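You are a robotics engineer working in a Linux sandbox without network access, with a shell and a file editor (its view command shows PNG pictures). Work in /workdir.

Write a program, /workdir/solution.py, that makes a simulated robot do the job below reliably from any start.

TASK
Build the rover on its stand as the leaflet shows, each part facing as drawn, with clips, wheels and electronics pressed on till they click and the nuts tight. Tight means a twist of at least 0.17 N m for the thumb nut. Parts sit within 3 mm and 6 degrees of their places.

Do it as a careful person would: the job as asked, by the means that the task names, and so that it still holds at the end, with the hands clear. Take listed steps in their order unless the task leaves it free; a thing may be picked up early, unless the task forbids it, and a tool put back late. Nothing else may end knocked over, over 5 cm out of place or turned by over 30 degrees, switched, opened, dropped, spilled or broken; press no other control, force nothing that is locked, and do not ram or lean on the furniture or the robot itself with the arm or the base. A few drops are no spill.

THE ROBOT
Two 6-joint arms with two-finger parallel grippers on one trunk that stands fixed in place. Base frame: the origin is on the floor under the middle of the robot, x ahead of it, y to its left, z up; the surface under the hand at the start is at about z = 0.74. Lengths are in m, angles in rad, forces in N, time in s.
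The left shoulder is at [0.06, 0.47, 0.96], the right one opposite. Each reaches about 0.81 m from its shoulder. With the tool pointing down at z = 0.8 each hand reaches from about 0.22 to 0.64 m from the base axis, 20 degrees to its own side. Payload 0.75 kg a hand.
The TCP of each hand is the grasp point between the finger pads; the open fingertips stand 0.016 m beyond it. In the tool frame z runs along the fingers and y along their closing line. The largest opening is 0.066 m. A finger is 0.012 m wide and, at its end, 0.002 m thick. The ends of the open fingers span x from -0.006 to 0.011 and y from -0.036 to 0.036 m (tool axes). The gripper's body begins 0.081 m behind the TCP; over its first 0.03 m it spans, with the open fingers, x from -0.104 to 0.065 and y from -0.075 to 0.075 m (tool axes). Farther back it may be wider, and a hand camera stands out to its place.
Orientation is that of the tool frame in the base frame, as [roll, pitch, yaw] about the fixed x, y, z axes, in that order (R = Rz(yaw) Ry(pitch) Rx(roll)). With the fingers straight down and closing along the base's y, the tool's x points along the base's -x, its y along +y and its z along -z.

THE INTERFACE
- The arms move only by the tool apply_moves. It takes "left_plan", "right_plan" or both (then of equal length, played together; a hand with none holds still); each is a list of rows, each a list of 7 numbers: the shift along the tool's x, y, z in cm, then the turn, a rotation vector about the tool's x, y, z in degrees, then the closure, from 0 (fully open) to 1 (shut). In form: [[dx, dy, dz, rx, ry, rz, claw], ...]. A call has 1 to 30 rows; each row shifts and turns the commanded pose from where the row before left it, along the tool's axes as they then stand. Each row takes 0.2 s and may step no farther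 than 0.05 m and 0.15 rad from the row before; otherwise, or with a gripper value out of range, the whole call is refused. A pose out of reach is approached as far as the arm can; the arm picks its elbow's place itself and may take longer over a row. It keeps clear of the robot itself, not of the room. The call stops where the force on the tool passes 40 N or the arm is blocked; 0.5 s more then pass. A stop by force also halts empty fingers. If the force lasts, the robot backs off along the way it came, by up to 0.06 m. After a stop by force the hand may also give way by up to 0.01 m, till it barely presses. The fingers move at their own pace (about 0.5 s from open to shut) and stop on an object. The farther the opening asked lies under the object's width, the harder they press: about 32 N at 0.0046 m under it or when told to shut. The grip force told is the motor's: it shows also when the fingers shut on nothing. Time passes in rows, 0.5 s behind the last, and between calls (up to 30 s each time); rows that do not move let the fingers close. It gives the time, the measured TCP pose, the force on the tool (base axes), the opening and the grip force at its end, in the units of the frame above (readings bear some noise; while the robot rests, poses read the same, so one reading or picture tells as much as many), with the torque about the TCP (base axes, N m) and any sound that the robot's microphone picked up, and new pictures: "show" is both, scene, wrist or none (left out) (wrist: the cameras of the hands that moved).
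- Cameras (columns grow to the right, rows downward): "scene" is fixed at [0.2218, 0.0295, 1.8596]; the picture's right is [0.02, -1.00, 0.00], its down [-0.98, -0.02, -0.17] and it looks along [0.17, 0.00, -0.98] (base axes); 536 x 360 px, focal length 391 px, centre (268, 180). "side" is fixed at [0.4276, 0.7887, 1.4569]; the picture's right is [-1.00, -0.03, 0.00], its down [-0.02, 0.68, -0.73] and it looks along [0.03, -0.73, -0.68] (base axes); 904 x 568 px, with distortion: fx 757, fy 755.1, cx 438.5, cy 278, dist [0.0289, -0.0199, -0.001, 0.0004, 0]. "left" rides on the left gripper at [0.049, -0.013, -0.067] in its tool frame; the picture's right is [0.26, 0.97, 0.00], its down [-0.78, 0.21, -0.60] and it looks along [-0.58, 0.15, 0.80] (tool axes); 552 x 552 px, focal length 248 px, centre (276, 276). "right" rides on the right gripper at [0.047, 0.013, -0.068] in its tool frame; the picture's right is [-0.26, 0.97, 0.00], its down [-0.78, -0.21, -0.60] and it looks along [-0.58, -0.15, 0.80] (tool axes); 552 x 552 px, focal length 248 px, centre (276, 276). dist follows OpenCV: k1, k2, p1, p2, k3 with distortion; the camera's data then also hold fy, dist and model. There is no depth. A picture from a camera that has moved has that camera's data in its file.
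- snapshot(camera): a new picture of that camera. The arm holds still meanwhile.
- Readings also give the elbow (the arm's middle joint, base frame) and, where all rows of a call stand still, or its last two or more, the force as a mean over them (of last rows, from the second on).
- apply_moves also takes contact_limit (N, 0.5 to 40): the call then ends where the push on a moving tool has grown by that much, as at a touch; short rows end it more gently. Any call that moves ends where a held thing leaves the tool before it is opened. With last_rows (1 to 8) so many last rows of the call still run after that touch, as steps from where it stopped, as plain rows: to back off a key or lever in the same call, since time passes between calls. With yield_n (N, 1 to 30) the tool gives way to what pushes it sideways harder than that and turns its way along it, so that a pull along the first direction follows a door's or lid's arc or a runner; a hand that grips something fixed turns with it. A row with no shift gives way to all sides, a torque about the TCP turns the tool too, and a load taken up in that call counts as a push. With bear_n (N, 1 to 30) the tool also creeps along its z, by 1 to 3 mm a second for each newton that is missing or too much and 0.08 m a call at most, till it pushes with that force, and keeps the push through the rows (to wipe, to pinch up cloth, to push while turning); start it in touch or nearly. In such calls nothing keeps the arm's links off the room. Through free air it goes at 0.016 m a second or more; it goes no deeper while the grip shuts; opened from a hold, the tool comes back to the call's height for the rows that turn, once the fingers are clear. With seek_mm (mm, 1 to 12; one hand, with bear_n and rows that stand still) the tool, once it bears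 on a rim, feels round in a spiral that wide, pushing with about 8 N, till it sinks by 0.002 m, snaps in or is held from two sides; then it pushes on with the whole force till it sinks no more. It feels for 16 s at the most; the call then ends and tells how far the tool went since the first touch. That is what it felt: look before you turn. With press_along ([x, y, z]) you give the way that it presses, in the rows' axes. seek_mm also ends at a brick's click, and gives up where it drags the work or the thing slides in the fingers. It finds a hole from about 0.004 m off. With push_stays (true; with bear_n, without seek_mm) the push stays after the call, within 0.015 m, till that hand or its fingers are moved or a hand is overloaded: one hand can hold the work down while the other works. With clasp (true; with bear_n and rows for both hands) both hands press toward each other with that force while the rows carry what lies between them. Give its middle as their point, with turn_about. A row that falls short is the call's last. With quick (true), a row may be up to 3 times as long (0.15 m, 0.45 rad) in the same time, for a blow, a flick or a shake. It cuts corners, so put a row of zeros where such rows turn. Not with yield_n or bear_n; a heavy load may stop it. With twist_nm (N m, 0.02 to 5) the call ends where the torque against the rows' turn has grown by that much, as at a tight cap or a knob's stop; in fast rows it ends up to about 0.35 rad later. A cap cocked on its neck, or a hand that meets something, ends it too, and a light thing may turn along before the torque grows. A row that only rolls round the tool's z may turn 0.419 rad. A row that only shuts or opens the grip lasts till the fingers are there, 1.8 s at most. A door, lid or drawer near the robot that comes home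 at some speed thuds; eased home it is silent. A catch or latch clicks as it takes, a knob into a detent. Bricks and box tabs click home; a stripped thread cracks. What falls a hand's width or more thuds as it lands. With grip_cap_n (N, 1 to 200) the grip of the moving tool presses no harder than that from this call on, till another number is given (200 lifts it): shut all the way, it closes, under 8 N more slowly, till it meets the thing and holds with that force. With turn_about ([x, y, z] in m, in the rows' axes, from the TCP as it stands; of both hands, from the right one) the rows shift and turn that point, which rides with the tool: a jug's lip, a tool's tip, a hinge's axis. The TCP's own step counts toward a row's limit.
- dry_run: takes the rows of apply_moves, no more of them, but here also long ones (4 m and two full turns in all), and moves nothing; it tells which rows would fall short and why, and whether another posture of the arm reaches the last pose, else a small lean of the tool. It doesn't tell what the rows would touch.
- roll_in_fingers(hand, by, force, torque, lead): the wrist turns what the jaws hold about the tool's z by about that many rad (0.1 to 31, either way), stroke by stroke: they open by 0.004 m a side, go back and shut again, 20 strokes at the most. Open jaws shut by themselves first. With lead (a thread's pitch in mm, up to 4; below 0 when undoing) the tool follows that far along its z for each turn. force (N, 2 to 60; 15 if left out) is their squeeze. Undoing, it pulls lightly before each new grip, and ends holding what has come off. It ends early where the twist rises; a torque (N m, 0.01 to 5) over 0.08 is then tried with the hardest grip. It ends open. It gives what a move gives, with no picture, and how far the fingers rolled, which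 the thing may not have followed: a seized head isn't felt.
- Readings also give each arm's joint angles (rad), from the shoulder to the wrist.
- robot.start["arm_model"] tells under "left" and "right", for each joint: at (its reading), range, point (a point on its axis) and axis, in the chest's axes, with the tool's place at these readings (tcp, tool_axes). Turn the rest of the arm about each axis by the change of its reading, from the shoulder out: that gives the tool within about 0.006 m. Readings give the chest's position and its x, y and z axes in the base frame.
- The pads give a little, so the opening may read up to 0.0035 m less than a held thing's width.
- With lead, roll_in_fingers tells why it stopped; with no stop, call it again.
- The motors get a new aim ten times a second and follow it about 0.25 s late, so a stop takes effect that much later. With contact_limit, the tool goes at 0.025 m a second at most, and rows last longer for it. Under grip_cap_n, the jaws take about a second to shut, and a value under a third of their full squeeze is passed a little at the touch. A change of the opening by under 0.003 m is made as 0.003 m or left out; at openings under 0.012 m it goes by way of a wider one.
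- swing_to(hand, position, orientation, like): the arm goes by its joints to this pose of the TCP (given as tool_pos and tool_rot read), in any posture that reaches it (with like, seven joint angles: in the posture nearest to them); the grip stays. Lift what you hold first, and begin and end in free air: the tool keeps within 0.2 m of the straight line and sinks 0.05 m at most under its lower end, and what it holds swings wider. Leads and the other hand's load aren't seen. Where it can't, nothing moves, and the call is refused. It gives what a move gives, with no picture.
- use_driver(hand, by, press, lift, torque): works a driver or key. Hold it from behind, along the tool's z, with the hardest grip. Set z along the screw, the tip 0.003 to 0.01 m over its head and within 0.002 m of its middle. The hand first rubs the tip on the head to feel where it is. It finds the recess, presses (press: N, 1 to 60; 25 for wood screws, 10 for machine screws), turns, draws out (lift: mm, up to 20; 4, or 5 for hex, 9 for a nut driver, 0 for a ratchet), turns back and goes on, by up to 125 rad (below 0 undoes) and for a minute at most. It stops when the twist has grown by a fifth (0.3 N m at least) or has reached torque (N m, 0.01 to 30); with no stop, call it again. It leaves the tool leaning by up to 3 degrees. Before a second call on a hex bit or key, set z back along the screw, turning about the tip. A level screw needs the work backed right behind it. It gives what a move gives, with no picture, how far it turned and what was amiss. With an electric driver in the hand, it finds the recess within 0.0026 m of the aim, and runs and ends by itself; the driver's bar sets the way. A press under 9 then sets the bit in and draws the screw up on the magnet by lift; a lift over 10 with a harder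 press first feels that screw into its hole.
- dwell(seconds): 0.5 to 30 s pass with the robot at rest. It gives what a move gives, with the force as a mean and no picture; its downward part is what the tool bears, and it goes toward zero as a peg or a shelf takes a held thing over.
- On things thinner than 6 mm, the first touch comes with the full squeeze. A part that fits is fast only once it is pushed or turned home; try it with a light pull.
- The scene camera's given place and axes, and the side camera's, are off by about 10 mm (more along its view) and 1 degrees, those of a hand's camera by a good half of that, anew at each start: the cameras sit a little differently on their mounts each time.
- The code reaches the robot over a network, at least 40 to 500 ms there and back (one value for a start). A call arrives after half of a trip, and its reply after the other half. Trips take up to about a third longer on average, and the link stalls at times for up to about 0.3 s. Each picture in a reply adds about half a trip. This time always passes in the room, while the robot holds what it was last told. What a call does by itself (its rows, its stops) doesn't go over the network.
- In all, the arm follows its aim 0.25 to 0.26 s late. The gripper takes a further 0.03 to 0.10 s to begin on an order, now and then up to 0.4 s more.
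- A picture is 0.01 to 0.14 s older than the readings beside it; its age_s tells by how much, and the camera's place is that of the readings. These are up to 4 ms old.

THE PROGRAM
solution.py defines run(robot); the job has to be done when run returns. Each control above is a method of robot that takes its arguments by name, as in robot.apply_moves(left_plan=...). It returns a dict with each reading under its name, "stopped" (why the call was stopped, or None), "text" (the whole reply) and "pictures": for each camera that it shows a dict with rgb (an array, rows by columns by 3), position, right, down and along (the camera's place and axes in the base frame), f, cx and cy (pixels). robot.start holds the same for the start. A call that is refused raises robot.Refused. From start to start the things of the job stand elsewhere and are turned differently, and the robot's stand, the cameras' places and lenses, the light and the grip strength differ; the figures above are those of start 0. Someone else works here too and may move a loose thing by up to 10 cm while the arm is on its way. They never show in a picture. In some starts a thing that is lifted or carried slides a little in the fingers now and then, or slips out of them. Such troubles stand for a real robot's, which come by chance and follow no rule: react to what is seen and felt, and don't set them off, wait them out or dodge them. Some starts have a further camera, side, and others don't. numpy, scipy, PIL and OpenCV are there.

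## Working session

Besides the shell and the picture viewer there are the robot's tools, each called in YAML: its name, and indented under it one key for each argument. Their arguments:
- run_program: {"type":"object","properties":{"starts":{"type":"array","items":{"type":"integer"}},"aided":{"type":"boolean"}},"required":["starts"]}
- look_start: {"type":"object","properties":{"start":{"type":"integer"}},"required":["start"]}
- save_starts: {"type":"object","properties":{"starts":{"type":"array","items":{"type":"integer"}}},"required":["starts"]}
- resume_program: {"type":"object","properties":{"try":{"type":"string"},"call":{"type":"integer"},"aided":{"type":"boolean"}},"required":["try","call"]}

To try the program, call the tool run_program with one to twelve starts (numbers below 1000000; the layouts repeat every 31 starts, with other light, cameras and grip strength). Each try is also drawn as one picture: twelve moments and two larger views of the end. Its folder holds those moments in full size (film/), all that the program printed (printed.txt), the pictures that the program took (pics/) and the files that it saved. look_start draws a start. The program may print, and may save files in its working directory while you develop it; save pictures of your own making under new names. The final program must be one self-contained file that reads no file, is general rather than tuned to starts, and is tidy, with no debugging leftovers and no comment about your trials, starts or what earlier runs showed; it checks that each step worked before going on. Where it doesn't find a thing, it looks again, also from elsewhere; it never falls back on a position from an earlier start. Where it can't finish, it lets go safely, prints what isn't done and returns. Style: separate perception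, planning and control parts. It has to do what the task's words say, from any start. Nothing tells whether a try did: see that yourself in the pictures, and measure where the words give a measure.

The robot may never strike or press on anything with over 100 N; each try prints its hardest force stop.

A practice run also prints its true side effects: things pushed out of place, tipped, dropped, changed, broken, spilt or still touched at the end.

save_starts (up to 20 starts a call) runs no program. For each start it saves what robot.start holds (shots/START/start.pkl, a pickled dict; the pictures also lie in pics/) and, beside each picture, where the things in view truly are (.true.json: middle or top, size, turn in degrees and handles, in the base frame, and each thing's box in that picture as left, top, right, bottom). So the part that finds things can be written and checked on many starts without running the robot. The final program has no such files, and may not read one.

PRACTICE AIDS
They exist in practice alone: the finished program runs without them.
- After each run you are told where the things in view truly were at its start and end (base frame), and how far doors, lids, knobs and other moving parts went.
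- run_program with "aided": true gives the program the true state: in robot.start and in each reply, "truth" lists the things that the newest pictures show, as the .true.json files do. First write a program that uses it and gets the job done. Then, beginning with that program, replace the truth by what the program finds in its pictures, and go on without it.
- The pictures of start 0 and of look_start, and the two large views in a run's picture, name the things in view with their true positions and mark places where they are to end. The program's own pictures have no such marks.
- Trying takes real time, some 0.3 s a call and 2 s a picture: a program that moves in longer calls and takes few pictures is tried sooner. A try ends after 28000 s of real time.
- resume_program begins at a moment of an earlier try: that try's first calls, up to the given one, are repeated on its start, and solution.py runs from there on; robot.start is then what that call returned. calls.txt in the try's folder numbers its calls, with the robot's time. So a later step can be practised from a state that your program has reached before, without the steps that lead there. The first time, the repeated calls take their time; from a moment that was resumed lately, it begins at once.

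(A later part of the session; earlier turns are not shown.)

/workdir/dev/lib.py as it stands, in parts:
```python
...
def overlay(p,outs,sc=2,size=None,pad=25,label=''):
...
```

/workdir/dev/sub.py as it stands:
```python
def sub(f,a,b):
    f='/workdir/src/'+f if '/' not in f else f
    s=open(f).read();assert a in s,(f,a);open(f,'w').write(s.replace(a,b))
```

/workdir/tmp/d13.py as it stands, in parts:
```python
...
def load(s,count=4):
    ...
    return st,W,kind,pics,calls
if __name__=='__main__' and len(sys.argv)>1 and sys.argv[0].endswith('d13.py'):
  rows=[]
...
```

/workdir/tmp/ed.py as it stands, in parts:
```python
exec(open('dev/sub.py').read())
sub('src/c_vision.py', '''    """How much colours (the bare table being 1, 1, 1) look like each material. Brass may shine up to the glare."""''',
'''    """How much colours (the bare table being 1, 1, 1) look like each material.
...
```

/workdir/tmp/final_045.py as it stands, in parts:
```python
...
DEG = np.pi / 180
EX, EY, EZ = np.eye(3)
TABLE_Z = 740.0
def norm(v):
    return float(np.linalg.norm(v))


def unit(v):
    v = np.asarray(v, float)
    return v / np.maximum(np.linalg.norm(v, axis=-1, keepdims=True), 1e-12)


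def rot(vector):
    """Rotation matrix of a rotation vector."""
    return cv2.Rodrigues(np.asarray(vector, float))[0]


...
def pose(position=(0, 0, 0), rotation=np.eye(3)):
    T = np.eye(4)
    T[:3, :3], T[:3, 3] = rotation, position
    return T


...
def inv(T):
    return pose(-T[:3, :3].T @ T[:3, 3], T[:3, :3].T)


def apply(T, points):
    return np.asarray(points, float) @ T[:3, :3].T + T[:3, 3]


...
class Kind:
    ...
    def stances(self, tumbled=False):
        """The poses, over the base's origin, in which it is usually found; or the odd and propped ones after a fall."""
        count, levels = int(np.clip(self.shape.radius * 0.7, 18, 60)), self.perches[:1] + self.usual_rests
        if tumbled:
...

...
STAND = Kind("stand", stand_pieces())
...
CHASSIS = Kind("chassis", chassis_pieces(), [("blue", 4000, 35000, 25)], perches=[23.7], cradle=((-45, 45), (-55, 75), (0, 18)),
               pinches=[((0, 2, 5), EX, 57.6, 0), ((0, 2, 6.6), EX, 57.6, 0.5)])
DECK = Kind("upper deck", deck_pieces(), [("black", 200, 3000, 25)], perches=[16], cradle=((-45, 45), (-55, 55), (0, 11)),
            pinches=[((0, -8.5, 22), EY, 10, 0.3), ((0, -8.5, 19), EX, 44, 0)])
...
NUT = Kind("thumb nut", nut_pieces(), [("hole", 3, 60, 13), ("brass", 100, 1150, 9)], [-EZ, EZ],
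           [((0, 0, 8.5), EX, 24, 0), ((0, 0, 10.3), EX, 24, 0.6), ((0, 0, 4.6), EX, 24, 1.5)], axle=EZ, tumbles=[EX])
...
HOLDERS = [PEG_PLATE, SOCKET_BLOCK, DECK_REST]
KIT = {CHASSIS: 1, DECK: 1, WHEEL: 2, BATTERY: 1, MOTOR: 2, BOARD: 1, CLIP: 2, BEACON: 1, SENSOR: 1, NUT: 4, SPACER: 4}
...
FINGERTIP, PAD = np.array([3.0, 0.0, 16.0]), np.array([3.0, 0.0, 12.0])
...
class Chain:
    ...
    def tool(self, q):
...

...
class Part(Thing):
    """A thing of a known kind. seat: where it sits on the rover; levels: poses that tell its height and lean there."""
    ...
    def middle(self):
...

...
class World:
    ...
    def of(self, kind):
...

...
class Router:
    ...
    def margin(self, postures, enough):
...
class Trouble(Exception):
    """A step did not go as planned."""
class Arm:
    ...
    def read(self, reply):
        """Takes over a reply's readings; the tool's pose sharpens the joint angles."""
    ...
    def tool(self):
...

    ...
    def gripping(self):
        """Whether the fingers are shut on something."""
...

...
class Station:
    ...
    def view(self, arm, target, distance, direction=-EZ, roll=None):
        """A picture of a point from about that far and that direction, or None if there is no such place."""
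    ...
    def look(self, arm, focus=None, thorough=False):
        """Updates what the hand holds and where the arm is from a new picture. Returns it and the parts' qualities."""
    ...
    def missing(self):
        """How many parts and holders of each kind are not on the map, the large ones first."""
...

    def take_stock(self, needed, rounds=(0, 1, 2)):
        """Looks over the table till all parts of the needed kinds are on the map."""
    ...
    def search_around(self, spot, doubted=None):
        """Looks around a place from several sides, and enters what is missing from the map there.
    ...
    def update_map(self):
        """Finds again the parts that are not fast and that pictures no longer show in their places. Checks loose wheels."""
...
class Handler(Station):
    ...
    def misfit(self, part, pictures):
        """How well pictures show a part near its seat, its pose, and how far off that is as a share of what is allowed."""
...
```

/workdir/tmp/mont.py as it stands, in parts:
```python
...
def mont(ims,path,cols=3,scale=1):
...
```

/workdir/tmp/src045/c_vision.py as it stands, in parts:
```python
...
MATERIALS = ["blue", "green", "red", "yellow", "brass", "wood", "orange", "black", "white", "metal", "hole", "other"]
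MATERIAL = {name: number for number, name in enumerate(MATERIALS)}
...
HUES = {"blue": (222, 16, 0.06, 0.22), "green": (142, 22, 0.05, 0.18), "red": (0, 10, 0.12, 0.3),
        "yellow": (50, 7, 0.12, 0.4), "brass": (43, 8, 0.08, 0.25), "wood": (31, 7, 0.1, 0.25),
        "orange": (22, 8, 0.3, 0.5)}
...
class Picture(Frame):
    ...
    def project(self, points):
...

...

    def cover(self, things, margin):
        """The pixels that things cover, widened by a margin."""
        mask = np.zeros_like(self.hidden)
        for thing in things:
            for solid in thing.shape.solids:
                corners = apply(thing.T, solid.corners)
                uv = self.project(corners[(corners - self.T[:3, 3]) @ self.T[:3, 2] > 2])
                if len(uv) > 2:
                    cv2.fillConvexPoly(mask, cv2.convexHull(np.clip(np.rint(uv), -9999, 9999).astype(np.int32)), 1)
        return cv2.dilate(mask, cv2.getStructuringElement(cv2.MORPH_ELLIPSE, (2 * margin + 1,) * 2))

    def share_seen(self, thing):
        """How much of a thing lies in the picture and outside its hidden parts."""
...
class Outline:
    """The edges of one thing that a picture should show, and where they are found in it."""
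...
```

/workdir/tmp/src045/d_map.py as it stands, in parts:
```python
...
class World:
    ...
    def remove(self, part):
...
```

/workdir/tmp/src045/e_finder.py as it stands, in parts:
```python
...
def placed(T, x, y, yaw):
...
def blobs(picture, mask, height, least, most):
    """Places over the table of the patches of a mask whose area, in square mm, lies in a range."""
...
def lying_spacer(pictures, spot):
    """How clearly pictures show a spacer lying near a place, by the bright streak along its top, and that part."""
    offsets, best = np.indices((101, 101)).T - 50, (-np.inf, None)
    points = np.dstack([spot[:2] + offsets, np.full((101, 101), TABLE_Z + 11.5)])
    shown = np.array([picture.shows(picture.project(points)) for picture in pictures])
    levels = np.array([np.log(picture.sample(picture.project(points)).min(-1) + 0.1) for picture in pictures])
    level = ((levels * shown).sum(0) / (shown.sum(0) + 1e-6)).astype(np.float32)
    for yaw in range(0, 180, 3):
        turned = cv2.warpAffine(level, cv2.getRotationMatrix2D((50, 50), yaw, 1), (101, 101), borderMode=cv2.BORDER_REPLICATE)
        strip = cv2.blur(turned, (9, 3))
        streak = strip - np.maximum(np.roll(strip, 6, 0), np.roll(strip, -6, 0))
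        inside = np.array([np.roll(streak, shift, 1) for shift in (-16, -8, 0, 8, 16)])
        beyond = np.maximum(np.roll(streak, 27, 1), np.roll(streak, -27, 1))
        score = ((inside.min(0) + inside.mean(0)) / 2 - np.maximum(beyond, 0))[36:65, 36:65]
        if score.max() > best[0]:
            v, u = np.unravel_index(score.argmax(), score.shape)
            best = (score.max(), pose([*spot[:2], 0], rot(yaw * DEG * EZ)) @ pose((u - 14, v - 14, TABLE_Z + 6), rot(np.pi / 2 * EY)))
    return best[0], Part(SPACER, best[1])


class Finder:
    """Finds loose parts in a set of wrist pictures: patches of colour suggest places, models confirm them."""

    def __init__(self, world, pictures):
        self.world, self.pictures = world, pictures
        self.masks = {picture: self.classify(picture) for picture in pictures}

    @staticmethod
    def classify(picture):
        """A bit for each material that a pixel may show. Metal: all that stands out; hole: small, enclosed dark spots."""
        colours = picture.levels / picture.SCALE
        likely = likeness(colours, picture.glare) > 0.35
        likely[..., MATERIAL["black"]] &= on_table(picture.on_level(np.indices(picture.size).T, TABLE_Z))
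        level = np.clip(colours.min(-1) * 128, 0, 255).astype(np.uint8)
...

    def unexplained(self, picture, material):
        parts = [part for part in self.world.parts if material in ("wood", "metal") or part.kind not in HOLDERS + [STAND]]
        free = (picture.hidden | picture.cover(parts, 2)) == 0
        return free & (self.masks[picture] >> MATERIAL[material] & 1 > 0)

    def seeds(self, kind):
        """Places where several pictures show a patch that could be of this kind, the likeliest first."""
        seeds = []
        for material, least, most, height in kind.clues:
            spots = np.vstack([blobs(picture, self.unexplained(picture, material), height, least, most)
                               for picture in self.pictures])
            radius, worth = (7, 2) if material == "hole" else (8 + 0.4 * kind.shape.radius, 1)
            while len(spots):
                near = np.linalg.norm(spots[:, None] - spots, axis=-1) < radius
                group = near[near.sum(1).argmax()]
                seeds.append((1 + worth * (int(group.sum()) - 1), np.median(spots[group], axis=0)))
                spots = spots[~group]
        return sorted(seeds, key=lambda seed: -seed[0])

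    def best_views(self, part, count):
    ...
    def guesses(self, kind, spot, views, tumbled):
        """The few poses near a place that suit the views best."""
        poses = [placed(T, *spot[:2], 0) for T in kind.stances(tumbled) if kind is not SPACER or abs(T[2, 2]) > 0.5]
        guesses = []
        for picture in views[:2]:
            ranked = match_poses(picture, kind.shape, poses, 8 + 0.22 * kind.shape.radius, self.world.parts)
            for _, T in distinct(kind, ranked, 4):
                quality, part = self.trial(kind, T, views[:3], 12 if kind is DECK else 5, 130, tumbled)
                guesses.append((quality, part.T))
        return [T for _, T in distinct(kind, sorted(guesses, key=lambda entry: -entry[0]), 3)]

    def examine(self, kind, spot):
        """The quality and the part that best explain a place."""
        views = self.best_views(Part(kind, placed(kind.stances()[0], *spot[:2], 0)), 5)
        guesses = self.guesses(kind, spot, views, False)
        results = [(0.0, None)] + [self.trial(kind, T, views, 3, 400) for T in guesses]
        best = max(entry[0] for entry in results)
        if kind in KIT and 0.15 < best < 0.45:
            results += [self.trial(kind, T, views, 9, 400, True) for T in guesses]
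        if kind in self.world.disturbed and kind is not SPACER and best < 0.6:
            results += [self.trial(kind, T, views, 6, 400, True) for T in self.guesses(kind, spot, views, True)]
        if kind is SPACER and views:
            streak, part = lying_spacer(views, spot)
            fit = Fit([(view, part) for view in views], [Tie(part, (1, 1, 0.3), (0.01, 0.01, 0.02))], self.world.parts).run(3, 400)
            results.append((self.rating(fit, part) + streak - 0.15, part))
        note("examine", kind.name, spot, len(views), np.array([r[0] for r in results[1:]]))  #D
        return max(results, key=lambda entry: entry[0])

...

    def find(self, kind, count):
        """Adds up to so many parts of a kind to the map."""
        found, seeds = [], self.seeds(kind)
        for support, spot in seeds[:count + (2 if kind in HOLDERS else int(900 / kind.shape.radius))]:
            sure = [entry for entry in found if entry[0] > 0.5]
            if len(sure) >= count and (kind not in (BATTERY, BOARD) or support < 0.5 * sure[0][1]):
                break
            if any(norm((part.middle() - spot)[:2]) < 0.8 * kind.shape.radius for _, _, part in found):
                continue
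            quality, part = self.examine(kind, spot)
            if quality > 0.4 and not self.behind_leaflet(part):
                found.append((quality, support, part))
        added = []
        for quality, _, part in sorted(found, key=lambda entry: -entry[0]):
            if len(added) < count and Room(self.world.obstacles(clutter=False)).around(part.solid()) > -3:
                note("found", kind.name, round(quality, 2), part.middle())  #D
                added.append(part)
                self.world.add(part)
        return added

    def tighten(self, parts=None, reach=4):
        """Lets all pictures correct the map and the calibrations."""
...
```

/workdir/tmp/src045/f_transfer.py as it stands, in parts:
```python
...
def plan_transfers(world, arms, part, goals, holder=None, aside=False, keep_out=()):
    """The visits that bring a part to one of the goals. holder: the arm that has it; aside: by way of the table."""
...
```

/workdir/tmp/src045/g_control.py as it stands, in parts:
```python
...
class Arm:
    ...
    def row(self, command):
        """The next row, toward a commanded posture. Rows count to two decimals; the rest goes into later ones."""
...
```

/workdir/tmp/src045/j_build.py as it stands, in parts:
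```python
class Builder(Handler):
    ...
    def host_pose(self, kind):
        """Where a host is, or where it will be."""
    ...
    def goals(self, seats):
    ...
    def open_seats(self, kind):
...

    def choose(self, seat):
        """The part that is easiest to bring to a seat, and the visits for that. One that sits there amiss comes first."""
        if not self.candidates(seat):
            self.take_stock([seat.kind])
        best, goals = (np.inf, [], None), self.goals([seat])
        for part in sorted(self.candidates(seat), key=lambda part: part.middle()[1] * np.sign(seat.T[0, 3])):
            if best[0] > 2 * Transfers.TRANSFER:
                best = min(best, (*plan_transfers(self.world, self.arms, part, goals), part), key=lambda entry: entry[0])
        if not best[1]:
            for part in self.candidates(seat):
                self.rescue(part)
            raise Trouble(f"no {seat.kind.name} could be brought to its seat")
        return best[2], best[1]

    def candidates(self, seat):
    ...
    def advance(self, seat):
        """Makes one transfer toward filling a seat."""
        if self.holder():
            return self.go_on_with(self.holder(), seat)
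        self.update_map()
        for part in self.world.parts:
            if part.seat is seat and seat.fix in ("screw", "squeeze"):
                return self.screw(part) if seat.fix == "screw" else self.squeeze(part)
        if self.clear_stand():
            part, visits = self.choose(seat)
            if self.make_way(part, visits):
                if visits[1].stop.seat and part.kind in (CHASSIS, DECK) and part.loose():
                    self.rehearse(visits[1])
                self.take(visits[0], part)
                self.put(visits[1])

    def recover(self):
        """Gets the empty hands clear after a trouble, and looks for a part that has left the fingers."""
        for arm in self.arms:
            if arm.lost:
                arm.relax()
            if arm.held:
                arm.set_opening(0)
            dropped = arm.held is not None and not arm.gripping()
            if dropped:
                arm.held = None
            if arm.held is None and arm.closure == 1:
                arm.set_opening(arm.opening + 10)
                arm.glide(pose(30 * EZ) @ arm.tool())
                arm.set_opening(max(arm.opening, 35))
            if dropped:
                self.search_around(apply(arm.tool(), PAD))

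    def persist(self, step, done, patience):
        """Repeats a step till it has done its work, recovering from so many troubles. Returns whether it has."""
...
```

View /workdir/tmp/a.png

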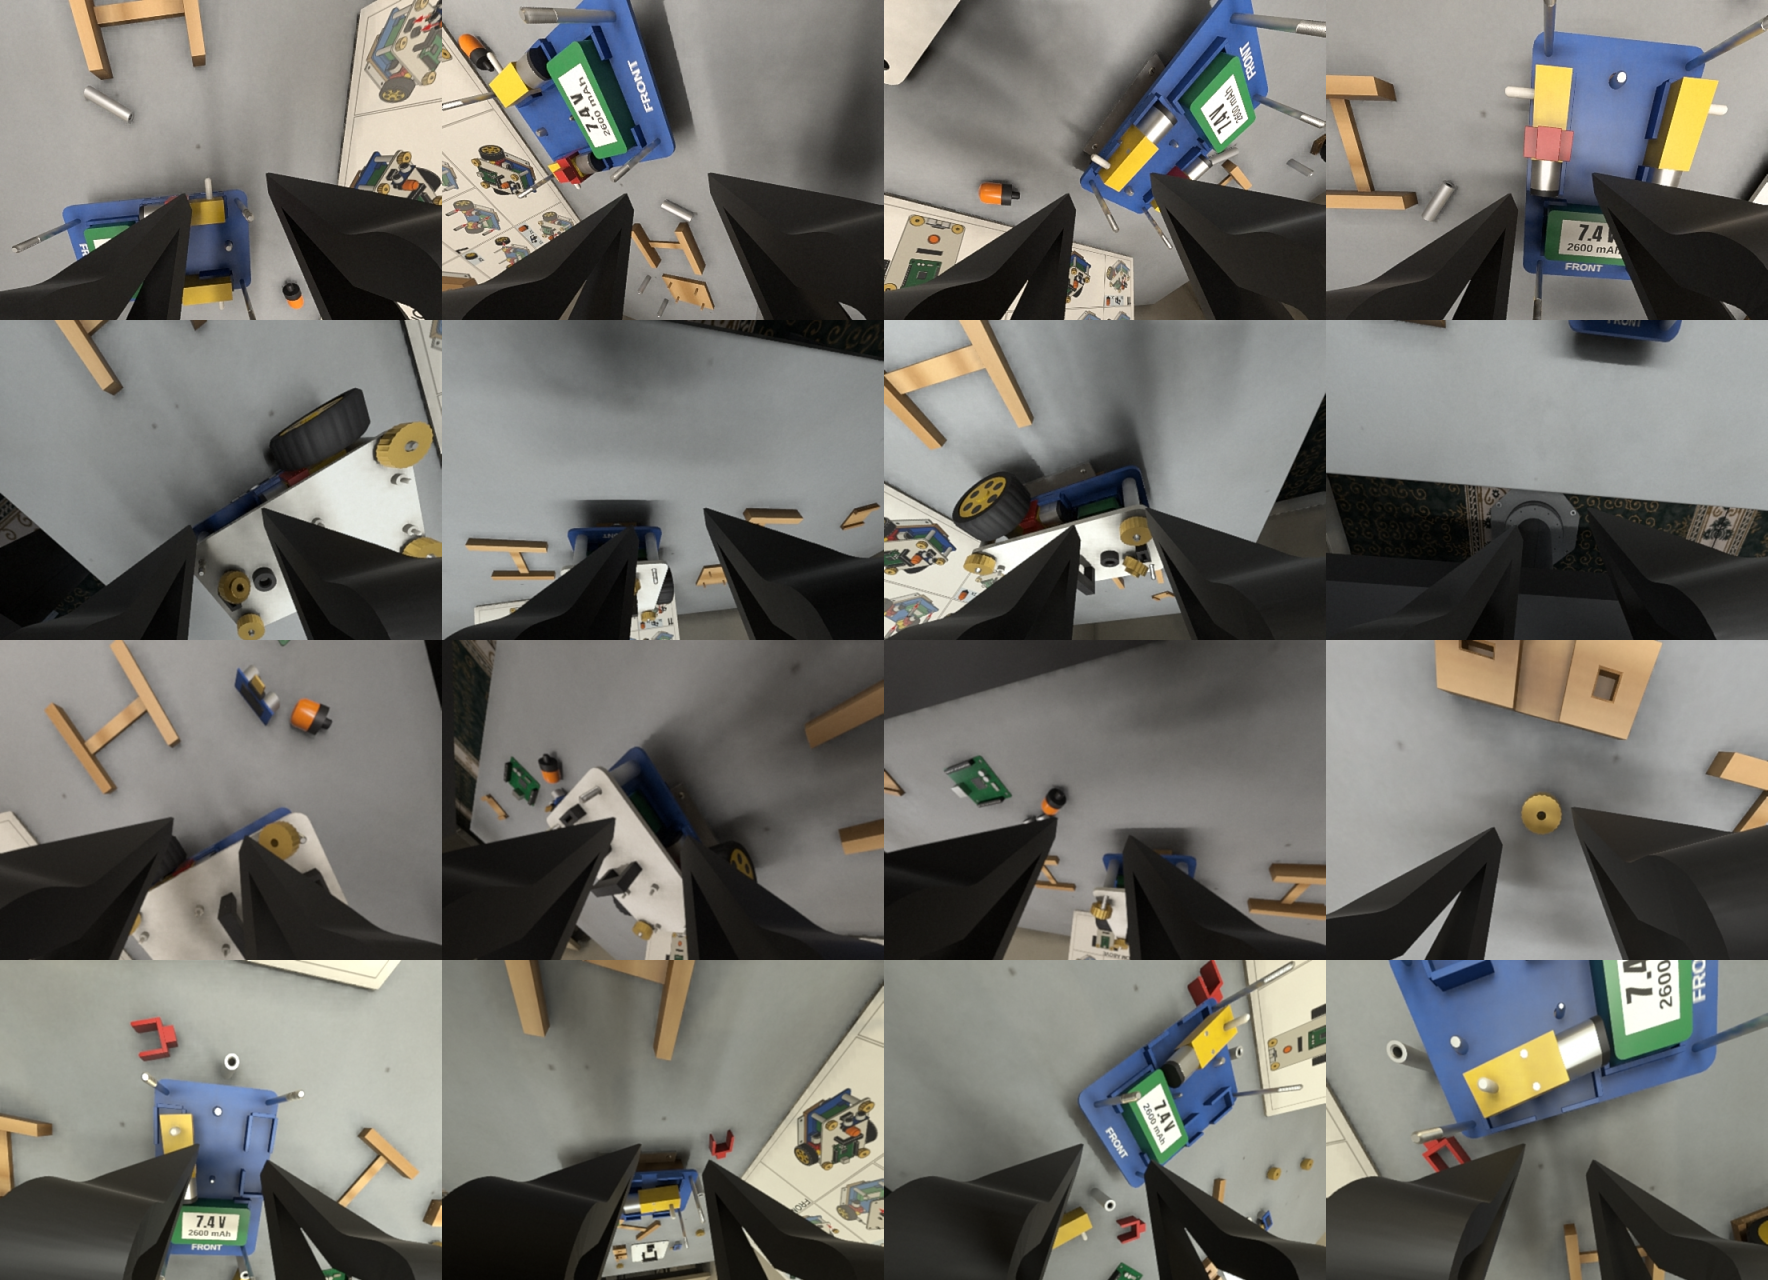

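```bash
cd /workdir && python3 - <<'E'
exec(open('dev/sub.py').read())
sub('src/c_vision.py','''    def cover(self, things, margin):
        """The pixels that things cover, widened by a margin."""
        mask = np.zeros_like(self.hidden)
        for thing in things:
            for solid in thing.shape.solids:
''','''    def cover(self, things, margin, materials=MATERIALS):
        """The pixels that things, or their pieces of some materials, cover, widened by a margin."""
        mask = np.zeros_like(self.hidden)
        for thing in things:
            for solid in (solid for solid in thing.shape.solids if solid.material in materials):
''')
f='src/e_finder.py'
sub(f,'''    points = np.dstack([spot[:2] + offsets, np.full((101, 101), TABLE_Z + 11.5)])''','''    points = spot + np.dstack([offsets, np.full((101, 101), TABLE_Z + 11.5)])''')
sub(f,'''pose([*spot[:2], 0], rot(yaw * DEG * EZ)) @ pose((u - 14''','''pose(spot, rot(yaw * DEG * EZ)) @ pose((u - 14''')
sub(f,'''    """Finds loose parts in a set of wrist pictures: patches of colour suggest places, models confirm them."""
''','''    """Finds loose parts in a set of wrist pictures: patches of colour suggest places, models confirm them.

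    A floor is the height over the table of what a part lies on; a spot is a place's x and y with its floor.
    """
''')
sub(f,'''    def unexplained(self, picture, material):
        parts = [part for part in self.world.parts if material in ("wood", "metal") or part.kind not in HOLDERS + [STAND]]
        free = (picture.hidden | picture.cover(parts, 2)) == 0
        return free & (self.masks[picture] >> MATERIAL[material] & 1 > 0)

    def seeds(self, kind):
        """Places where several pictures show a patch that could be of this kind, the likeliest first."""
        seeds = []
        for material, least, most, height in kind.clues:
            spots = np.vstack([blobs(picture, self.unexplained(picture, material), height, least, most)
                               for picture in self.pictures])
            radius, worth = (7, 2) if material == "hole" else (8 + 0.4 * kind.shape.radius, 1)
            while len(spots):
                near = np.linalg.norm(spots[:, None] - spots, axis=-1) < radius
                group = near[near.sum(1).argmax()]
                seeds.append((1 + worth * (int(group.sum()) - 1), np.median(spots[group], axis=0)))
                spots = spots[~group]
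        return sorted(seeds, key=lambda seed: -seed[0])
''','''    def unexplained(self, picture, material, floor):
        """The pixels that show a material where the map has nothing or, on the rover, nothing of that look."""
        parts = [part for part in self.world.parts if material in ("wood", "metal") or part.kind not in HOLDERS + [STAND]]
        free = (picture.hidden | picture.cover(parts, 2, [material] if floor else MATERIALS)) == 0
        if floor and material == "metal":
            colours = sum(1 << MATERIAL[name] for name in HUES)
            return free & (self.masks[picture] & colours == 0) & (picture.cover(parts, 0, HUES) > picture.cover(parts, 2, ["white"]))
        return free & (self.masks[picture] >> MATERIAL[material] & 1 > 0)

    def seeds(self, kind, floors):
        """Spots where several pictures show a patch that could be of this kind, the likeliest first."""
        seeds, stand = [], self.world.of(STAND)[0]
        for floor, (material, least, most, height) in itertools.product(floors, kind.clues):
            spots = np.vstack([blobs(picture, self.unexplained(picture, material, floor), floor + height, least, most)
                               for picture in self.pictures])
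            spots = spots[(np.abs(apply(inv(stand.T), spots)[:, :2]) < (75, 100)).all(1) | (floor == 0)]
            radius, worth = (7, 2) if material == "hole" else (8 + 0.4 * kind.shape.radius, 1)
            while len(spots):
                near = np.linalg.norm(spots[:, None] - spots, axis=-1) < radius
                group = near[near.sum(1).argmax()]
                seeds.append((1 + worth * (int(group.sum()) - 1), np.r_[np.median(spots[group, :2], axis=0), floor]))
                spots = spots[~group]
        return sorted(seeds, key=lambda seed: -seed[0])
''')
sub(f,'''        poses = [placed(T, *spot[:2], 0) for T in kind.stances(tumbled)''','''        poses = [pose(spot) @ T for T in kind.stances(tumbled)''')
sub(f,'''Part(kind, placed(kind.stances()[0], *spot[:2], 0)), 5)''','''Part(kind, pose(spot) @ kind.stances()[0]), 5)''')
sub(f,'''        if kind in KIT and 0.15 < best < 0.45:''','''        if kind in KIT and 0.15 < best < (0.65 if spot[2] else 0.45):''')
sub(f,'''    def find(self, kind, count):
        """Adds up to so many parts of a kind to the map."""
        found, seeds = [], self.seeds(kind)
''','''    def find(self, kind, count, floors=(0,)):
        """Adds up to so many parts of a kind to the map."""
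        found, seeds = [], self.seeds(kind, floors)
''')
sub(f,'''            if any(norm((part.middle() - spot)[:2]) < 0.8 * kind.shape.radius for _, _, part in found):''','''            if not spot[2] and any(norm((part.middle() - spot)[:2]) < 0.8 * kind.shape.radius for _, _, part in found):''')
f='src/j_build.py'
sub(f,'''    def choose(self, seat):
        """The part that is easiest to bring to a seat, and the visits for that. One that sits there amiss comes first."""
        if not self.candidates(seat):
            self.take_stock([seat.kind])
''','''    def search_rover(self, kind):
        """Looks whether a missing part has fallen into a seat or lies on the rover."""
        hosts = [part for part in self.world.of(CHASSIS) + self.world.of(DECK) if part.fast]
        if kind not in self.missing() or not hosts:
            return
        top, pictures = hosts[-1], []
        for arm, y in itertools.product(self.arms, (-35, 35)):
            outward = unit((top.middle() - arm.chain.shoulder) * [1, 1, 0])
            pictures.append(self.view(arm, apply(top.T, (0, y, 15)), 200, unit(0.3 * outward - EZ), y / 50))
        finder = Finder(self.world, [picture for picture in pictures if picture])
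        finder.tighten()
        for seat in self.open_seats(kind):
            if seat.host is top.kind or seat.kind is NUT and top.kind is DECK:
                self.find_seated(seat, finder.pictures)
        if kind in self.missing():
            finder.find(kind, 1, top.T[2, 3] - TABLE_Z + np.array([0, 10, 21]))

    def find_seated(self, seat, pictures):
        """Enters a part that pictures show in a seat. One that sits there well and needs no more counts as fast."""
        part = Part(seat.kind, self.host_pose(seat.host) @ seat.T, seat)
        quality, part.T, share = self.misfit(part, pictures)
        if quality > 0.5 and share < 2 and not any(other.seat is seat for other in self.world.parts):
            part.levels, part.fast = [part.T], seat.fix == "drop" and share < 0.7
            self.world.parts.append(part)

    def choose(self, seat):
        """The part that is easiest to bring to a seat, and the visits for that. One that sits there amiss comes first."""
''')
sub(f,'''        self.update_map()
        for part in self.world.parts:
            if part.seat is seat and seat.fix''','''        self.update_map()
        if not self.candidates(seat):
            self.search_rover(seat.kind)
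            self.take_stock([seat.kind])
            if not self.candidates(seat):
                raise Trouble(f"no {seat.kind.name} is to be found")
            return
        for part in self.world.parts:
            if part.seat is seat and seat.fix''')
sub(f,'''            dropped = arm.held is not None and not arm.gripping()
            if dropped:
                arm.held = None
''','''            dropped = arm.held and not arm.gripping() and arm.held.kind
            if dropped:
                arm.held = None
''')
sub(f,'''                self.search_around(apply(arm.tool(), PAD))
''','''                self.search_around(apply(arm.tool(), PAD))
                self.search_rover(dropped)
''')
E
grep -n "placed(" src/*.py | cut -c1-140; for s in 207 210; do grep -A22 "DROPPED" runs/045_start$s/log.txt | tail -23 | cut -c1-200; done
```

```text
src/e_finder.py:7:def placed(T, x, y, yaw):
src/e_finder.py:17:            poses = [placed(lying, x, y, yaw * DEG) for yaw in yaws]
src/f_transfer.py:90:            stops.append(Stop(placed(T, *spot, 0)))
[633 1918s cpu296] DROPPED upper deck 17 of 19 at [471.  95. 895.]
[633 1918s cpu296] TROUBLE the arm was stopped on its way
[634 1919s cpu296] opening 0 0.0 24.4
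[635 1921s cpu296] opening 10.0 9.9 0.1
[637 1925s cpu296] opening 35 35.1 0.1
[642 1951s cpu307] examine upper deck [375.63 106.16 765.  ] 4 [ 0.11  0.04  0.06 -0.02 -0.02 -0.04]
[642 1951s cpu314] examine upper deck [464.66 168.81 765.  ] 3 [ 0.06  0.05  0.04 -0.02 -0.03 -0.04]
[642 1951s cpu320] examine upper deck [508.46 -71.07 765.  ] 3 [ 0.09  0.08  0.05  0.   -0.03 -0.02]
[642 1951s cpu326] examine upper deck [476.71 287.96 765.  ] 1 [ 0.09  0.04  0.03  0.02 -0.05 -0.04]
[642 1951s cpu332] examine upper deck [444.01 -52.2  765.  ] 4 [ 0.06  0.06  0.06 -0.   -0.01  0.  ]
[642 1951s cpu334] examine upper deck [ 429.48 -485.46  765.  ] 1 [0.18 0.19 0.18 0.3  0.33 0.12 0.29 0.3  0.29]
[642 1951s cpu336] examine upper deck [ 626.82 -514.21  765.  ] 1 [0.15 0.15 0.16 0.09 0.08 0.09 0.11 0.1  0.11]
[642 1951s cpu345] examine upper deck [461.23 223.54 765.  ] 3 [ 0.03  0.03  0.03 -0.03 -0.03 -0.02]
[642 1951s cpu353] examine upper deck [456.41  17.74 765.  ] 4 [ 0.06  0.06  0.03  0.02  0.03 -0.02]
[642 1951s cpu361] examine upper deck [360.67  59.34 765.  ] 3 [ 0.04  0.03  0.04  0.05  0.03 -0.02]
[668 2063s cpu379] examine upper deck [ 269.38 -610.46  765.  ] 5 [0.17 0.17 0.16 0.09 0.1  0.09 0.09 0.09 0.1 ]
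[668 2063s cpu386] examine upper deck [558.04 146.65 765.  ] 4 [ 0.04  0.04  0.04 -0.03 -0.03 -0.03]
[668 2063s cpu393] examine upper deck [557.92  32.22 765.  ] 5 [ 0.06  0.04  0.04 -0.03 -0.03 -0.04]
[668 2063s cpu399] examine upper deck [450.34  42.64 765.  ] 5 [ 0.08  0.06  0.04  0.   -0.   -0.  ]
[668 2063s cpu404] examine upper deck [ 638.21 -571.55  765.  ] 4 [0.12 0.11 0.11 0.05 0.05 0.03]
[668 2063s cpu410] examine upper deck [ 716.21 -580.89  765.  ] 2 [0.13 0.12 0.12 0.04 0.06 0.04]
[668 2063s cpu417] examine upper deck [457.2  150.08 765.  ] 5 [ 0.09  0.06  0.09 -0.01  0.02 -0.02]
[668 2063s cpu424] examine upper deck [ 245.46 -201.38  765.  ] 4 [ 0.08  0.08  0.09  0.    0.02 -0.01]
[589 1641s cpu194] DROPPED spacer 11 of 13 at [457. 139. 901.]
[589 1641s cpu194] TROUBLE the arm was stopped on its way
[590 1642s cpu194] opening 0 0.0 25.6
[591 1644s cpu194] opening 10.0 10.0 0.0
[593 1648s cpu194] opening 35 35.0 0.2
[597 1665s cpu197] examine spacer [480.69 253.3  747.  ] 4 [0.06 0.06 0.06 0.01]
[597 1665s cpu197] examine spacer [547.47 165.88 747.  ] 3 [ 0.11  0.12  0.09 -0.13]
[597 1665s cpu197] examine spacer [487.75 -92.28 782.  ] 1 [ 0.08  0.   -0.15]
[597 1665s cpu197] examine spacer [483.72 -68.75 790.  ] 1 [ 0.1   0.09 -0.09]
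[597 1665s cpu197] examine spacer [489.26 232.27 747.  ] 4 [ 0.12  0.08  0.06 -0.  ]
[597 1665s cpu197] examine spacer [ 354.11 -212.73  747.  ] 1 [0.17 0.11 0.1  0.06 0.02]
[597 1665s cpu198] examine spacer [568.43 214.3  747.  ] 2 [ 0.11  0.09  0.03 -0.11]
[597 1665s cpu198] examine spacer [470.1   65.34 747.  ] 1 [ 0.1   0.09 -0.06]
[597 1665s cpu198] examine spacer [445.58 105.45 747.  ] 3 [ 0.18  0.18  0.06  0.13  0.12  0.08 -0.06]
[597 1665s cpu198] examine spacer [266.65  43.18 747.  ] 2 [ 0.2   0.18  0.19  0.14  0.11  0.11 -0.  ]
[623 1744s cpu209] examine spacer [785.35 -38.52 790.  ] 0 []
[623 1744s cpu209] examine spacer [795.7  -34.15 782.  ] 0 []
[623 1744s cpu209] examine spacer [790.   -44.52 782.  ] 0 []
[623 1744s cpu209] examine spacer [407.78 372.14 747.  ] 5 [ 0.12  0.07  0.06 -0.  ]
[623 1744s cpu209] examine spacer [518.54 422.74 782.  ] 5 [ 0.05  0.05  0.05 -0.12]
[623 1744s cpu209] examine spacer [787.11 -28.56 790.  ] 0 []
[623 1744s cpu209] examine spacer [ 328.82 -221.21  747.  ] 3 [ 0.12  0.11  0.09 -0.02]
[623 1744s cpu210] examine spacer [577.77 243.74 747.  ] 5 [0.06 0.06 0.04 0.13]
```

```bash
cd /workdir && for s in 207 210; do grep -E "STOPPED|DROPPED|TROUBLE" runs/045_start$s/log.txt | cut -c1-200; done; cat > tmp/d14.py <<'E'
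# search_rover's finder on recorded pictures that show the rover well
exec(open('/workdir/tmp/d13.py').read().split("if __name__")[0])
import io,contextlib
for s in map(int,sys.argv[1].split(',')):
    st,W,kind,pics,calls=load(s,60)
    top=[p for p in W.of(CHASSIS)+W.of(DECK) if p.fast][-1]
    ok=sorted([(p.share_seen(top)/max(norm(p.T[:3,3]-top.middle()),200),k) for k,p in enumerate(pics) if (s!=204 or calls[k]>1500 or 1) and (s!=206 or calls[k]<259 or calls[k]>325)])[::-1][:4]
    chosen=[pics[k] for _,k in ok];print('=====',s,kind.name,[calls[k] for _,k in ok],[round(v*200,2) for v,_ in ok])
    it=iter(chosen);st.view=lambda *a,**k:next(it);before=set(W.parts);t=time.time();st.search_rover(kind);print('took',round(time.time()-t))
    for p in set(W.parts)-before:
        print('GOT',p.middle().round(1),p.T[2,:3].round(2),p.seat and st.seats.index(p.seat),p.fast)
        if not p.fast: plan_transfers(W,st.arms,p,st.goals([p.seat] if p.seat else st.open_seats(kind)[:1]))
        mont([overlay(q,[Outline(q,p,W.parts)],size=300) for q in chosen],4) if 0 else None
E
export OMP_NUM_THREADS=1 OPENBLAS_NUM_THREADS=1; (python3 tmp/d14.py 200,203,207 > tmp/o1.txt 2>&1 & python3 tmp/d14.py 204,206,210 > tmp/o2.txt 2>&1; wait); cat tmp/o1.txt tmp/o2.txt | cut -c1-200
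```

```text
[420 1230s cpu176] DROPPED spacer 13 of 21 at [558. 151. 933.]
[420 1230s cpu176] TROUBLE the arm was stopped on its way
[633 1918s cpu296] DROPPED upper deck 17 of 19 at [471.  95. 895.]
[633 1918s cpu296] TROUBLE the arm was stopped on its way
[689 2153s cpu441] STOPPED left stopped in row 10 (left hand): the force on the tool passed its limit at 41 N (the readings are from after the stop); the commanded pose is now the measured one
[689 2153s cpu441] TROUBLE the arm was stopped on its way
[785 2488s cpu711] TROUBLE no upper deck could be brought to its seat
[879 2851s cpu988] TROUBLE no upper deck could be brought to its seat
[973 3207s cpu1258] TROUBLE no upper deck could be brought to its seat
[1067 3559s cpu1523] TROUBLE no upper deck could be brought to its seat
[1161 3916s cpu1721] TROUBLE no upper deck could be brought to its seat
[64 247s cpu62] TROUBLE the board is not where it was
[130 433s cpu83] DROPPED chassis 1 of 12 at [525. 240. 844.]
[130 433s cpu83] TROUBLE the arm was stopped on its way
[170 544s cpu100] DROPPED battery 5 of 20 at [569. 343. 845.]
[170 544s cpu100] TROUBLE the arm was stopped on its way
[273 801s cpu126] STOPPED left stopped in row 4 (left hand): the force on the tool passed its limit at 40 N (the readings are from after the stop); the commanded pose is now the measured one
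[275 805s cpu127] TROUBLE the arm was stopped
[361 1026s cpu145] DROPPED wheel 10 of 14 at [573. 189. 837.]
[361 1026s cpu145] TROUBLE the arm was stopped on its way
[381 1099s cpu156] DROPPED wheel 5 of 37 at [ 355. -197.  864.]
[381 1099s cpu156] TROUBLE the arm was stopped on its way
[448 1291s cpu172] TROUBLE the open fingers meet something
[457 1312s cpu173] TROUBLE the open fingers meet something
[589 1641s cpu194] DROPPED spacer 11 of 13 at [457. 139. 901.]
[589 1641s cpu194] TROUBLE the arm was stopped on its way
[690 1967s cpu282] TROUBLE no spacer could be brought to its seat
[783 2305s cpu367] TROUBLE no spacer could be brought to its seat
[876 2643s cpu457] TROUBLE no spacer could be brought to its seat
[969 2975s cpu552] TROUBLE no spacer could be brought to its seat
[1063 3316s cpu647] TROUBLE no spacer could be brought to its seat
[1158 3668s cpu746] TROUBLE no spacer could be brought to its seat
===== 200 clip [324, 354, 325, 328] [0.93, 0.85, 0.85, 0.76]
[308 0s cpu3] misfit clip 4 0.68 [ 0.11  0.48  1.19 -0.11 -0.91 -1.4 ]
[308 0s cpu3] misfit clip 4 0.11 [-0.5  -0.16  0.06 -0.14 -0.45  0.75]
took 1
GOT [445.  -11.3 802.7] [-0.    0.01  1.  ] 4 False
[308 0s cpu3] plan clip 3.4 | r w27 [445. -11. 802.] tilt 10  | r w27 [445. -12. 801.] tilt 10 
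===== 203 thumb nut [1367, 1310, 1311, 1314] [0.76, 0.73, 0.72, 0.7]
[1858 0s cpu8] misfit thumb nut 4 0.13 [-0.09 -0.26 -0.55  0.16 -0.2   0.  ]
[1858 0s cpu10] examine thumb nut [598.2  -82.63  89.91] 3 [0.11 0.11 0.11 0.14 0.11 0.1 ]
[1858 0s cpu13] examine thumb nut [545.15 -82.38  89.91] 3 [0.09 0.08 0.08 0.05 0.03 0.03]
[1858 0s cpu15] examine thumb nut [ 532.83 -125.69   89.91] 3 [ 0.07  0.07  0.06 -0.    0.05  0.02]
[1858 0s cpu17] examine thumb nut [607.   -92.06  99.91] 3 [0.12 0.09 0.09 0.05 0.04 0.07]
[1858 0s cpu20] examine thumb nut [554.03 -87.66  99.91] 4 [0.09 0.08 0.09 0.04 0.04 0.03]
[1858 0s cpu22] examine thumb nut [563.79 -93.47 110.91] 2 [0.14 0.13 0.13 0.2  0.12 0.12]
[1858 0s cpu24] examine thumb nut [510.94 -98.51  89.91] 2 [0.15 0.13 0.15 0.18 0.08 0.22 0.18 0.21 0.14]
[1858 0s cpu26] examine thumb nut [ 480.13 -118.56   89.91] 4 [0.08 0.08 0.08 0.06 0.04 0.03]
[1858 0s cpu29] examine thumb nut [ 489.86 -110.96   99.91] 4 [0.11 0.11 0.1  0.06 0.04 0.02]
[1858 0s cpu31] examine thumb nut [ 576.9  -124.65   89.91] 3 [0.12 0.13 0.09 0.14 0.1  0.12]
[1858 0s cpu33] examine thumb nut [ 524.74 -124.46   89.91] 3 [0.08 0.07 0.07 0.04 0.02 0.02]
[1858 0s cpu35] examine thumb nut [565.52 -91.73  89.91] 3 [0.07 0.07 0.06 0.1  0.03 0.01]
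[1858 0s cpu38] examine thumb nut [ 591.23 -112.65   89.91] 4 [0.11 0.1  0.07 0.07 0.04 0.04]
[1858 0s cpu40] examine thumb nut [ 596.19 -121.14   89.91] 3 [0.13 0.12 0.11 0.53 0.25 0.18]
took 35
===== 207 upper deck [639, 689, 688, 641] [0.98, 0.85, 0.8, 0.75]
[1163 0s cpu43] misfit upper deck 4 0.39 [-0.18 -1.22  1.16  0.47 -1.07 -0.  ]
[1163 0s cpu54] examine upper deck [440.37  94.25  64.18] 4 [0.17 0.11 0.11 0.1  0.1  0.04 0.06 0.05 0.04]
[1163 0s cpu64] examine upper deck [436.79  97.44  53.18] 4 [0.11 0.09 0.08 0.03 0.02 0.01]
[1163 0s cpu71] examine upper deck [452.31 103.18  43.18] 4 [0.08 0.11 0.09 0.04 0.01 0.02]
[1163 0s cpu80] examine upper deck [394.98 104.35  43.18] 4 [ 0.11  0.09  0.05 -0.01 -0.02 -0.02]
[1163 0s cpu87] examine upper deck [572.88  86.38  43.18] 3 [0.12 0.11 0.1  0.05 0.06 0.05]
[1163 0s cpu95] examine upper deck [488.6  111.08  53.18] 4 [0.11 0.11 0.12 0.14 0.07 0.05]
[1163 0s cpu102] examine upper deck [548.04  88.41  53.18] 4 [0.12 0.11 0.09 0.06 0.06 0.03]
[1163 0s cpu111] examine upper deck [520.72  90.64  64.18] 4 [0.14 0.13 0.13 0.06 0.08 0.07]
took 70
===== 204 thumb nut [1310, 1416, 1309, 1328] [0.61, 0.56, 0.56, 0.51]
[2385 0s cpu4] misfit thumb nut 4 0.08 [-0.04  0.51 -0.6   0.31 -0.05  0.  ]
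[2385 0s cpu7] examine thumb nut [368.04   1.18  90.52] 3 [0.35 0.33 0.29 0.27 0.2  0.25 0.29 0.24 0.23]
[2385 0s cpu9] examine thumb nut [369.15  -0.38 100.52] 3 [0.22 0.22 0.24 0.25 0.24 0.19 0.2 ]
[2385 0s cpu12] examine thumb nut [370.37  -2.09 111.52] 3 [0.2  0.18 0.12 0.15 0.18 0.08 0.09 0.14 0.07]
[2385 0s cpu14] examine thumb nut [432.19  88.11  90.52] 3 [0.09 0.07 0.08 0.11 0.06 0.03]
[2385 0s cpu17] examine thumb nut [437.26  79.89  90.52] 3 [0.08 0.07 0.07 0.12 0.09 0.08]
[2385 0s cpu19] examine thumb nut [481.82  50.56  90.52] 2 [0.08 0.08 0.06 0.07 0.07 0.04]
[2385 0s cpu20] examine thumb nut [508.93  58.03  90.52] 1 [0.1  0.06 0.06 0.05 0.02]
[2385 0s cpu20] examine thumb nut [522.06  48.55  90.52] 1 [0.12 0.08 0.08 0.07 0.03]
[2385 0s cpu23] examine thumb nut [355.86  16.78  90.52] 3 [0.14 0.13 0.11 0.28 0.26 0.25]
[2385 0s cpu25] examine thumb nut [480.06  27.69  90.52] 2 [0.2  0.15 0.15 0.1  0.08 0.11 0.16 0.11 0.09]
[2385 0s cpu27] examine thumb nut [334.86  19.12  90.52] 4 [0.05 0.08 0.07 0.1  0.04 0.06]
[2385 0s cpu29] examine thumb nut [424.28 101.68 100.52] 2 [0.13 0.11 0.04 0.06 0.04 0.06]
[2385 0s cpu31] examine thumb nut [428.73  94.47 100.52] 2 [ 0.13  0.11  0.11 -0.01  0.08  0.05]
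[2385 0s cpu33] examine thumb nut [467.84  68.72 100.52] 2 [0.1  0.1  0.05 0.1  0.1  0.1 ]
[2385 0s cpu34] examine thumb nut [491.64  75.27 100.52] 1 [0.34 0.26 0.25 0.45 0.2  0.25 0.17]
[2385 0s cpu35] examine thumb nut [503.17  66.96 100.52] 1 [0.15 0.05 0.1  0.11 0.08]
[2385 0s cpu38] examine thumb nut [358.72  15.15 100.52] 3 [0.22 0.22 0.24 0.25 0.27 0.23 0.26]
[2385 0s cpu40] examine thumb nut [396.17 114.11 100.52] 2 [0.12 0.09 0.09 0.03 0.13 0.07]
[2385 0s cpu42] examine thumb nut [471.68  23.09 100.52] 2 [0.14 0.13 0.11 0.11 0.1  0.12]
[2385 0s cpu44] examine thumb nut [339.58  16.92 100.52] 4 [0.07 0.07 0.07 0.06 0.08 0.05]
[2385 0s cpu46] examine thumb nut [452.47  88.69 111.52] 2 [0.1  0.07 0.06 0.1  0.07 0.04]
[2385 0s cpu47] examine thumb nut [482.39  87.2  111.52] 1 [0.18 0.11 0.2  0.17 0.18 0.1  0.11]
[2385 0s cpu49] examine thumb nut [361.88  13.35 111.52] 3 [0.18 0.14 0.12 0.21 0.13 0.06 0.19 0.16 0.09]
[2385 0s cpu51] examine thumb nut [395.4  101.97 111.52] 2 [0.11 0.09 0.08 0.11 0.11 0.08]
[2385 0s cpu53] examine thumb nut [462.47  18.03 111.52] 2 [0.09 0.08 0.03 0.07 0.06 0.07]
[2385 0s cpu56] examine thumb nut [344.78  14.5  111.52] 3 [0.14 0.12 0.08 0.18 0.16 0.1 ]
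took 55
===== 206 motor [241, 239, 341, 327] [0.86, 0.73, 0.73, 0.54]
[984 0s cpu59] misfit motor 4 0.12 [ 1.21  1.17 -2.11  0.   -0.55  0.13]
[984 0s cpu64] examine motor [462.99  51.71  43.79] 4 [0.19 0.19 0.17 0.15 0.16 0.1  0.18 0.22 0.16]
[984 0s cpu69] examine motor [457.68  49.29  53.79] 4 [0.23 0.17 0.18 0.17 0.28 0.13 0.24 0.13 0.17]
[984 0s cpu74] examine motor [453.27  46.79  64.79] 4 [0.19 0.14 0.13 0.2  0.08 0.07 0.12 0.07 0.05]
[984 0s cpu79] examine motor [329.43  16.16  64.79] 2 [0.13 0.13 0.12 0.12 0.07 0.04]
took 22
===== 210 spacer [594, 614, 644, 597] [0.85, 0.82, 0.73, 0.54]
[1160 0s cpu83] misfit spacer 4 0.58 [-0.12 -0.5  -0.21  0.45  0.04  0.  ]
took 2
GOT [456.9 136.4 804.3] [-0.01  0.    1.  ] 11 True
```

```bash
cd /workdir && sed -n 5,80p src/c_vision.py; cat > tmp/d15.py <<'E'
exec(open('/workdir/tmp/d13.py').read().split("if __name__")[0])
rows=[]
for s,want,mat in ((203,(1367,1310,1311,1307),'brass'),(204,(1310,1416,1309,1328),'brass'),(207,(639,689,688,641),'black'),(206,(241,239,341,327),'yellow')):
    st,W,kind,pics,calls=load(s,110);ch=[p for p,c in zip(pics,calls) if c in want];f=Finder(W,ch);f.tighten();top=[p for p in W.of(CHASSIS)+W.of(DECK) if p.fast][-1];row=[]
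    for p in ch:
        m=f.unexplained(p,mat,90);im=p.rgb[...,::-1].copy();e=cv2.morphologyEx(m.astype(np.uint8),cv2.MORPH_GRADIENT,np.ones((2,2),np.uint8))>0;im[e]=(255,0,255)
        c=p.project(top.middle());M=np.array([[1.5,0,200-1.5*c[0]],[0,1.5,200-1.5*c[1]]]);row.append(cv2.warpAffine(im,M,(400,400)))
    rows.append(np.hstack(row))
os.remove('/workdir/tmp/a.png');cv2.imwrite('/workdir/tmp/a.png',np.vstack(rows))
E
python3 tmp/d15.py
```

```text
MATERIALS = ["blue", "green", "red", "yellow", "brass", "wood", "orange", "black", "white", "metal", "hole", "other"]
MATERIAL = {name: number for number, name in enumerate(MATERIALS)}
UNKNOWN = MATERIAL["other"]
# hue and its spread in degrees, and the saturations between which the colour becomes certain
HUES = {"blue": (222, 16, 0.06, 0.22), "green": (142, 22, 0.05, 0.18), "red": (0, 10, 0.12, 0.3),
        "yellow": (50, 7, 0.12, 0.4), "brass": (43, 8, 0.08, 0.25), "wood": (31, 7, 0.1, 0.25),
        "orange": (22, 8, 0.3, 0.5)}


def ramp(value, low, high):
    return np.clip((value - low) / (high - low), 0, 1)


def likeness(colours, glare):
    """How much colours (the bare table being 1, 1, 1) look like each material.

    Where red reaches the glare, wood and orange turn toward yellow; brass may shine white.
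    """
    r, g, b = np.moveaxis(colours, -1, 0)
    x, y, level = r - (g + b) / 2, (g - b) * 0.866, colours.max(-1)
    hue, saturation = np.arctan2(y, x), np.hypot(x, y) / (level + 0.15)
    grey = 1 - ramp(saturation, 0.12, 0.25)
    table = {name: np.exp(-0.5 * (wrap(hue - centre * DEG) / (spread * DEG)) ** 2) * ramp(saturation, low, high)
             for name, (centre, spread, low, high) in HUES.items()}
    yellowed = ramp(r / glare[0], 0.92, 0.97) * ramp(hue, 15 * DEG, 30 * DEG) * (1 - ramp(hue, 65 * DEG, 80 * DEG))
    for name in ("wood", "orange"):
        table[name] = np.maximum(table[name], yellowed * ramp(saturation, *HUES[name][2:]))
    shine = np.maximum(ramp(colours.min(-1), 1.05, 1.3), ramp(np.minimum(r / glare[0], g / glare[1]), 0.9, 0.96))
    table["brass"] = np.maximum(table["brass"], shine)
    table["black"] = grey * (1 - ramp(level, 0.4, 0.7))
    table["white"] = grey * ramp(level, 0.55, 1.05)
    table["metal"] = grey * ramp(level, 0.1, 0.3)
    table["hole"] = table["other"] = np.ones_like(level)
    return np.stack([table[name] for name in MATERIALS], -1).astype(np.float32)


class Frame:
    """A pose that a fit may adjust."""

    def __init__(self, T):
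        self.T = np.array(T, float)


class Picture(Frame):
    """A camera's picture; T is the camera's pose (x right, y down, z along)."""

    SCALE = np.float32(8192)

    def __init__(self, data):
        super().__init__(pose(np.array(data["position"]) * 1000,
                              orthonormal(np.array([data["right"], data["down"], data["along"]]).T)))
        self.f, self.centre = float(data["f"]), np.array([data["cx"], data["cy"]]) - 0.5
        rgb = np.ascontiguousarray(data["rgb"])
        if data.get("dist") is not None:
            lens = np.array([[self.f, 0, self.centre[0]], [0, data.get("fy", self.f), self.centre[1]], [0, 0, 1]])
            plain = lens.copy()
            plain[1, 1] = self.f
            rgb = cv2.undistort(rgb, lens, np.array(data["dist"], float), None, plain)
        self.rgb = rgb  #D
        self.size, self.hidden, self.riders = np.array(rgb.shape[1::-1]), np.zeros(rgb.shape[:2], np.uint8), []
        smooth = cv2.GaussianBlur(rgb.astype(np.float32), (0, 0), 0.6)
        table = self.table_colour(smooth)
        self.levels = (smooth / table * self.SCALE).astype(np.uint16)
        self.glare = np.maximum(np.percentile(smooth[::3, ::3], 99.8, axis=(0, 1)), 232) / table

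    def table_colour(self, smooth):
        v, u = np.mgrid[4:self.size[1]:8, 4:self.size[0]:8]
        uv = np.c_[u.ravel(), v.ravel()]
        colours, spot = smooth[uv[:, 1], uv[:, 0]] + 1, self.on_level(uv, TABLE_Z)
        usable = (np.ptp(colours, axis=1) < 0.3 * colours.max(1)) & (colours.mean(1) > 70)
        central = usable & (np.abs(spot[:, 0] - 480) < 260) & (np.abs(spot[:, 1]) < 600)
        colours = colours[central if central.sum() > 150 else usable]
        if len(colours) < 20:
            return np.full(3, 170, np.float32)
        level = colours.mean(1)
        return (np.median(colours / level[:, None], axis=0) * np.percentile(level, 65)).astype(np.float32)
```

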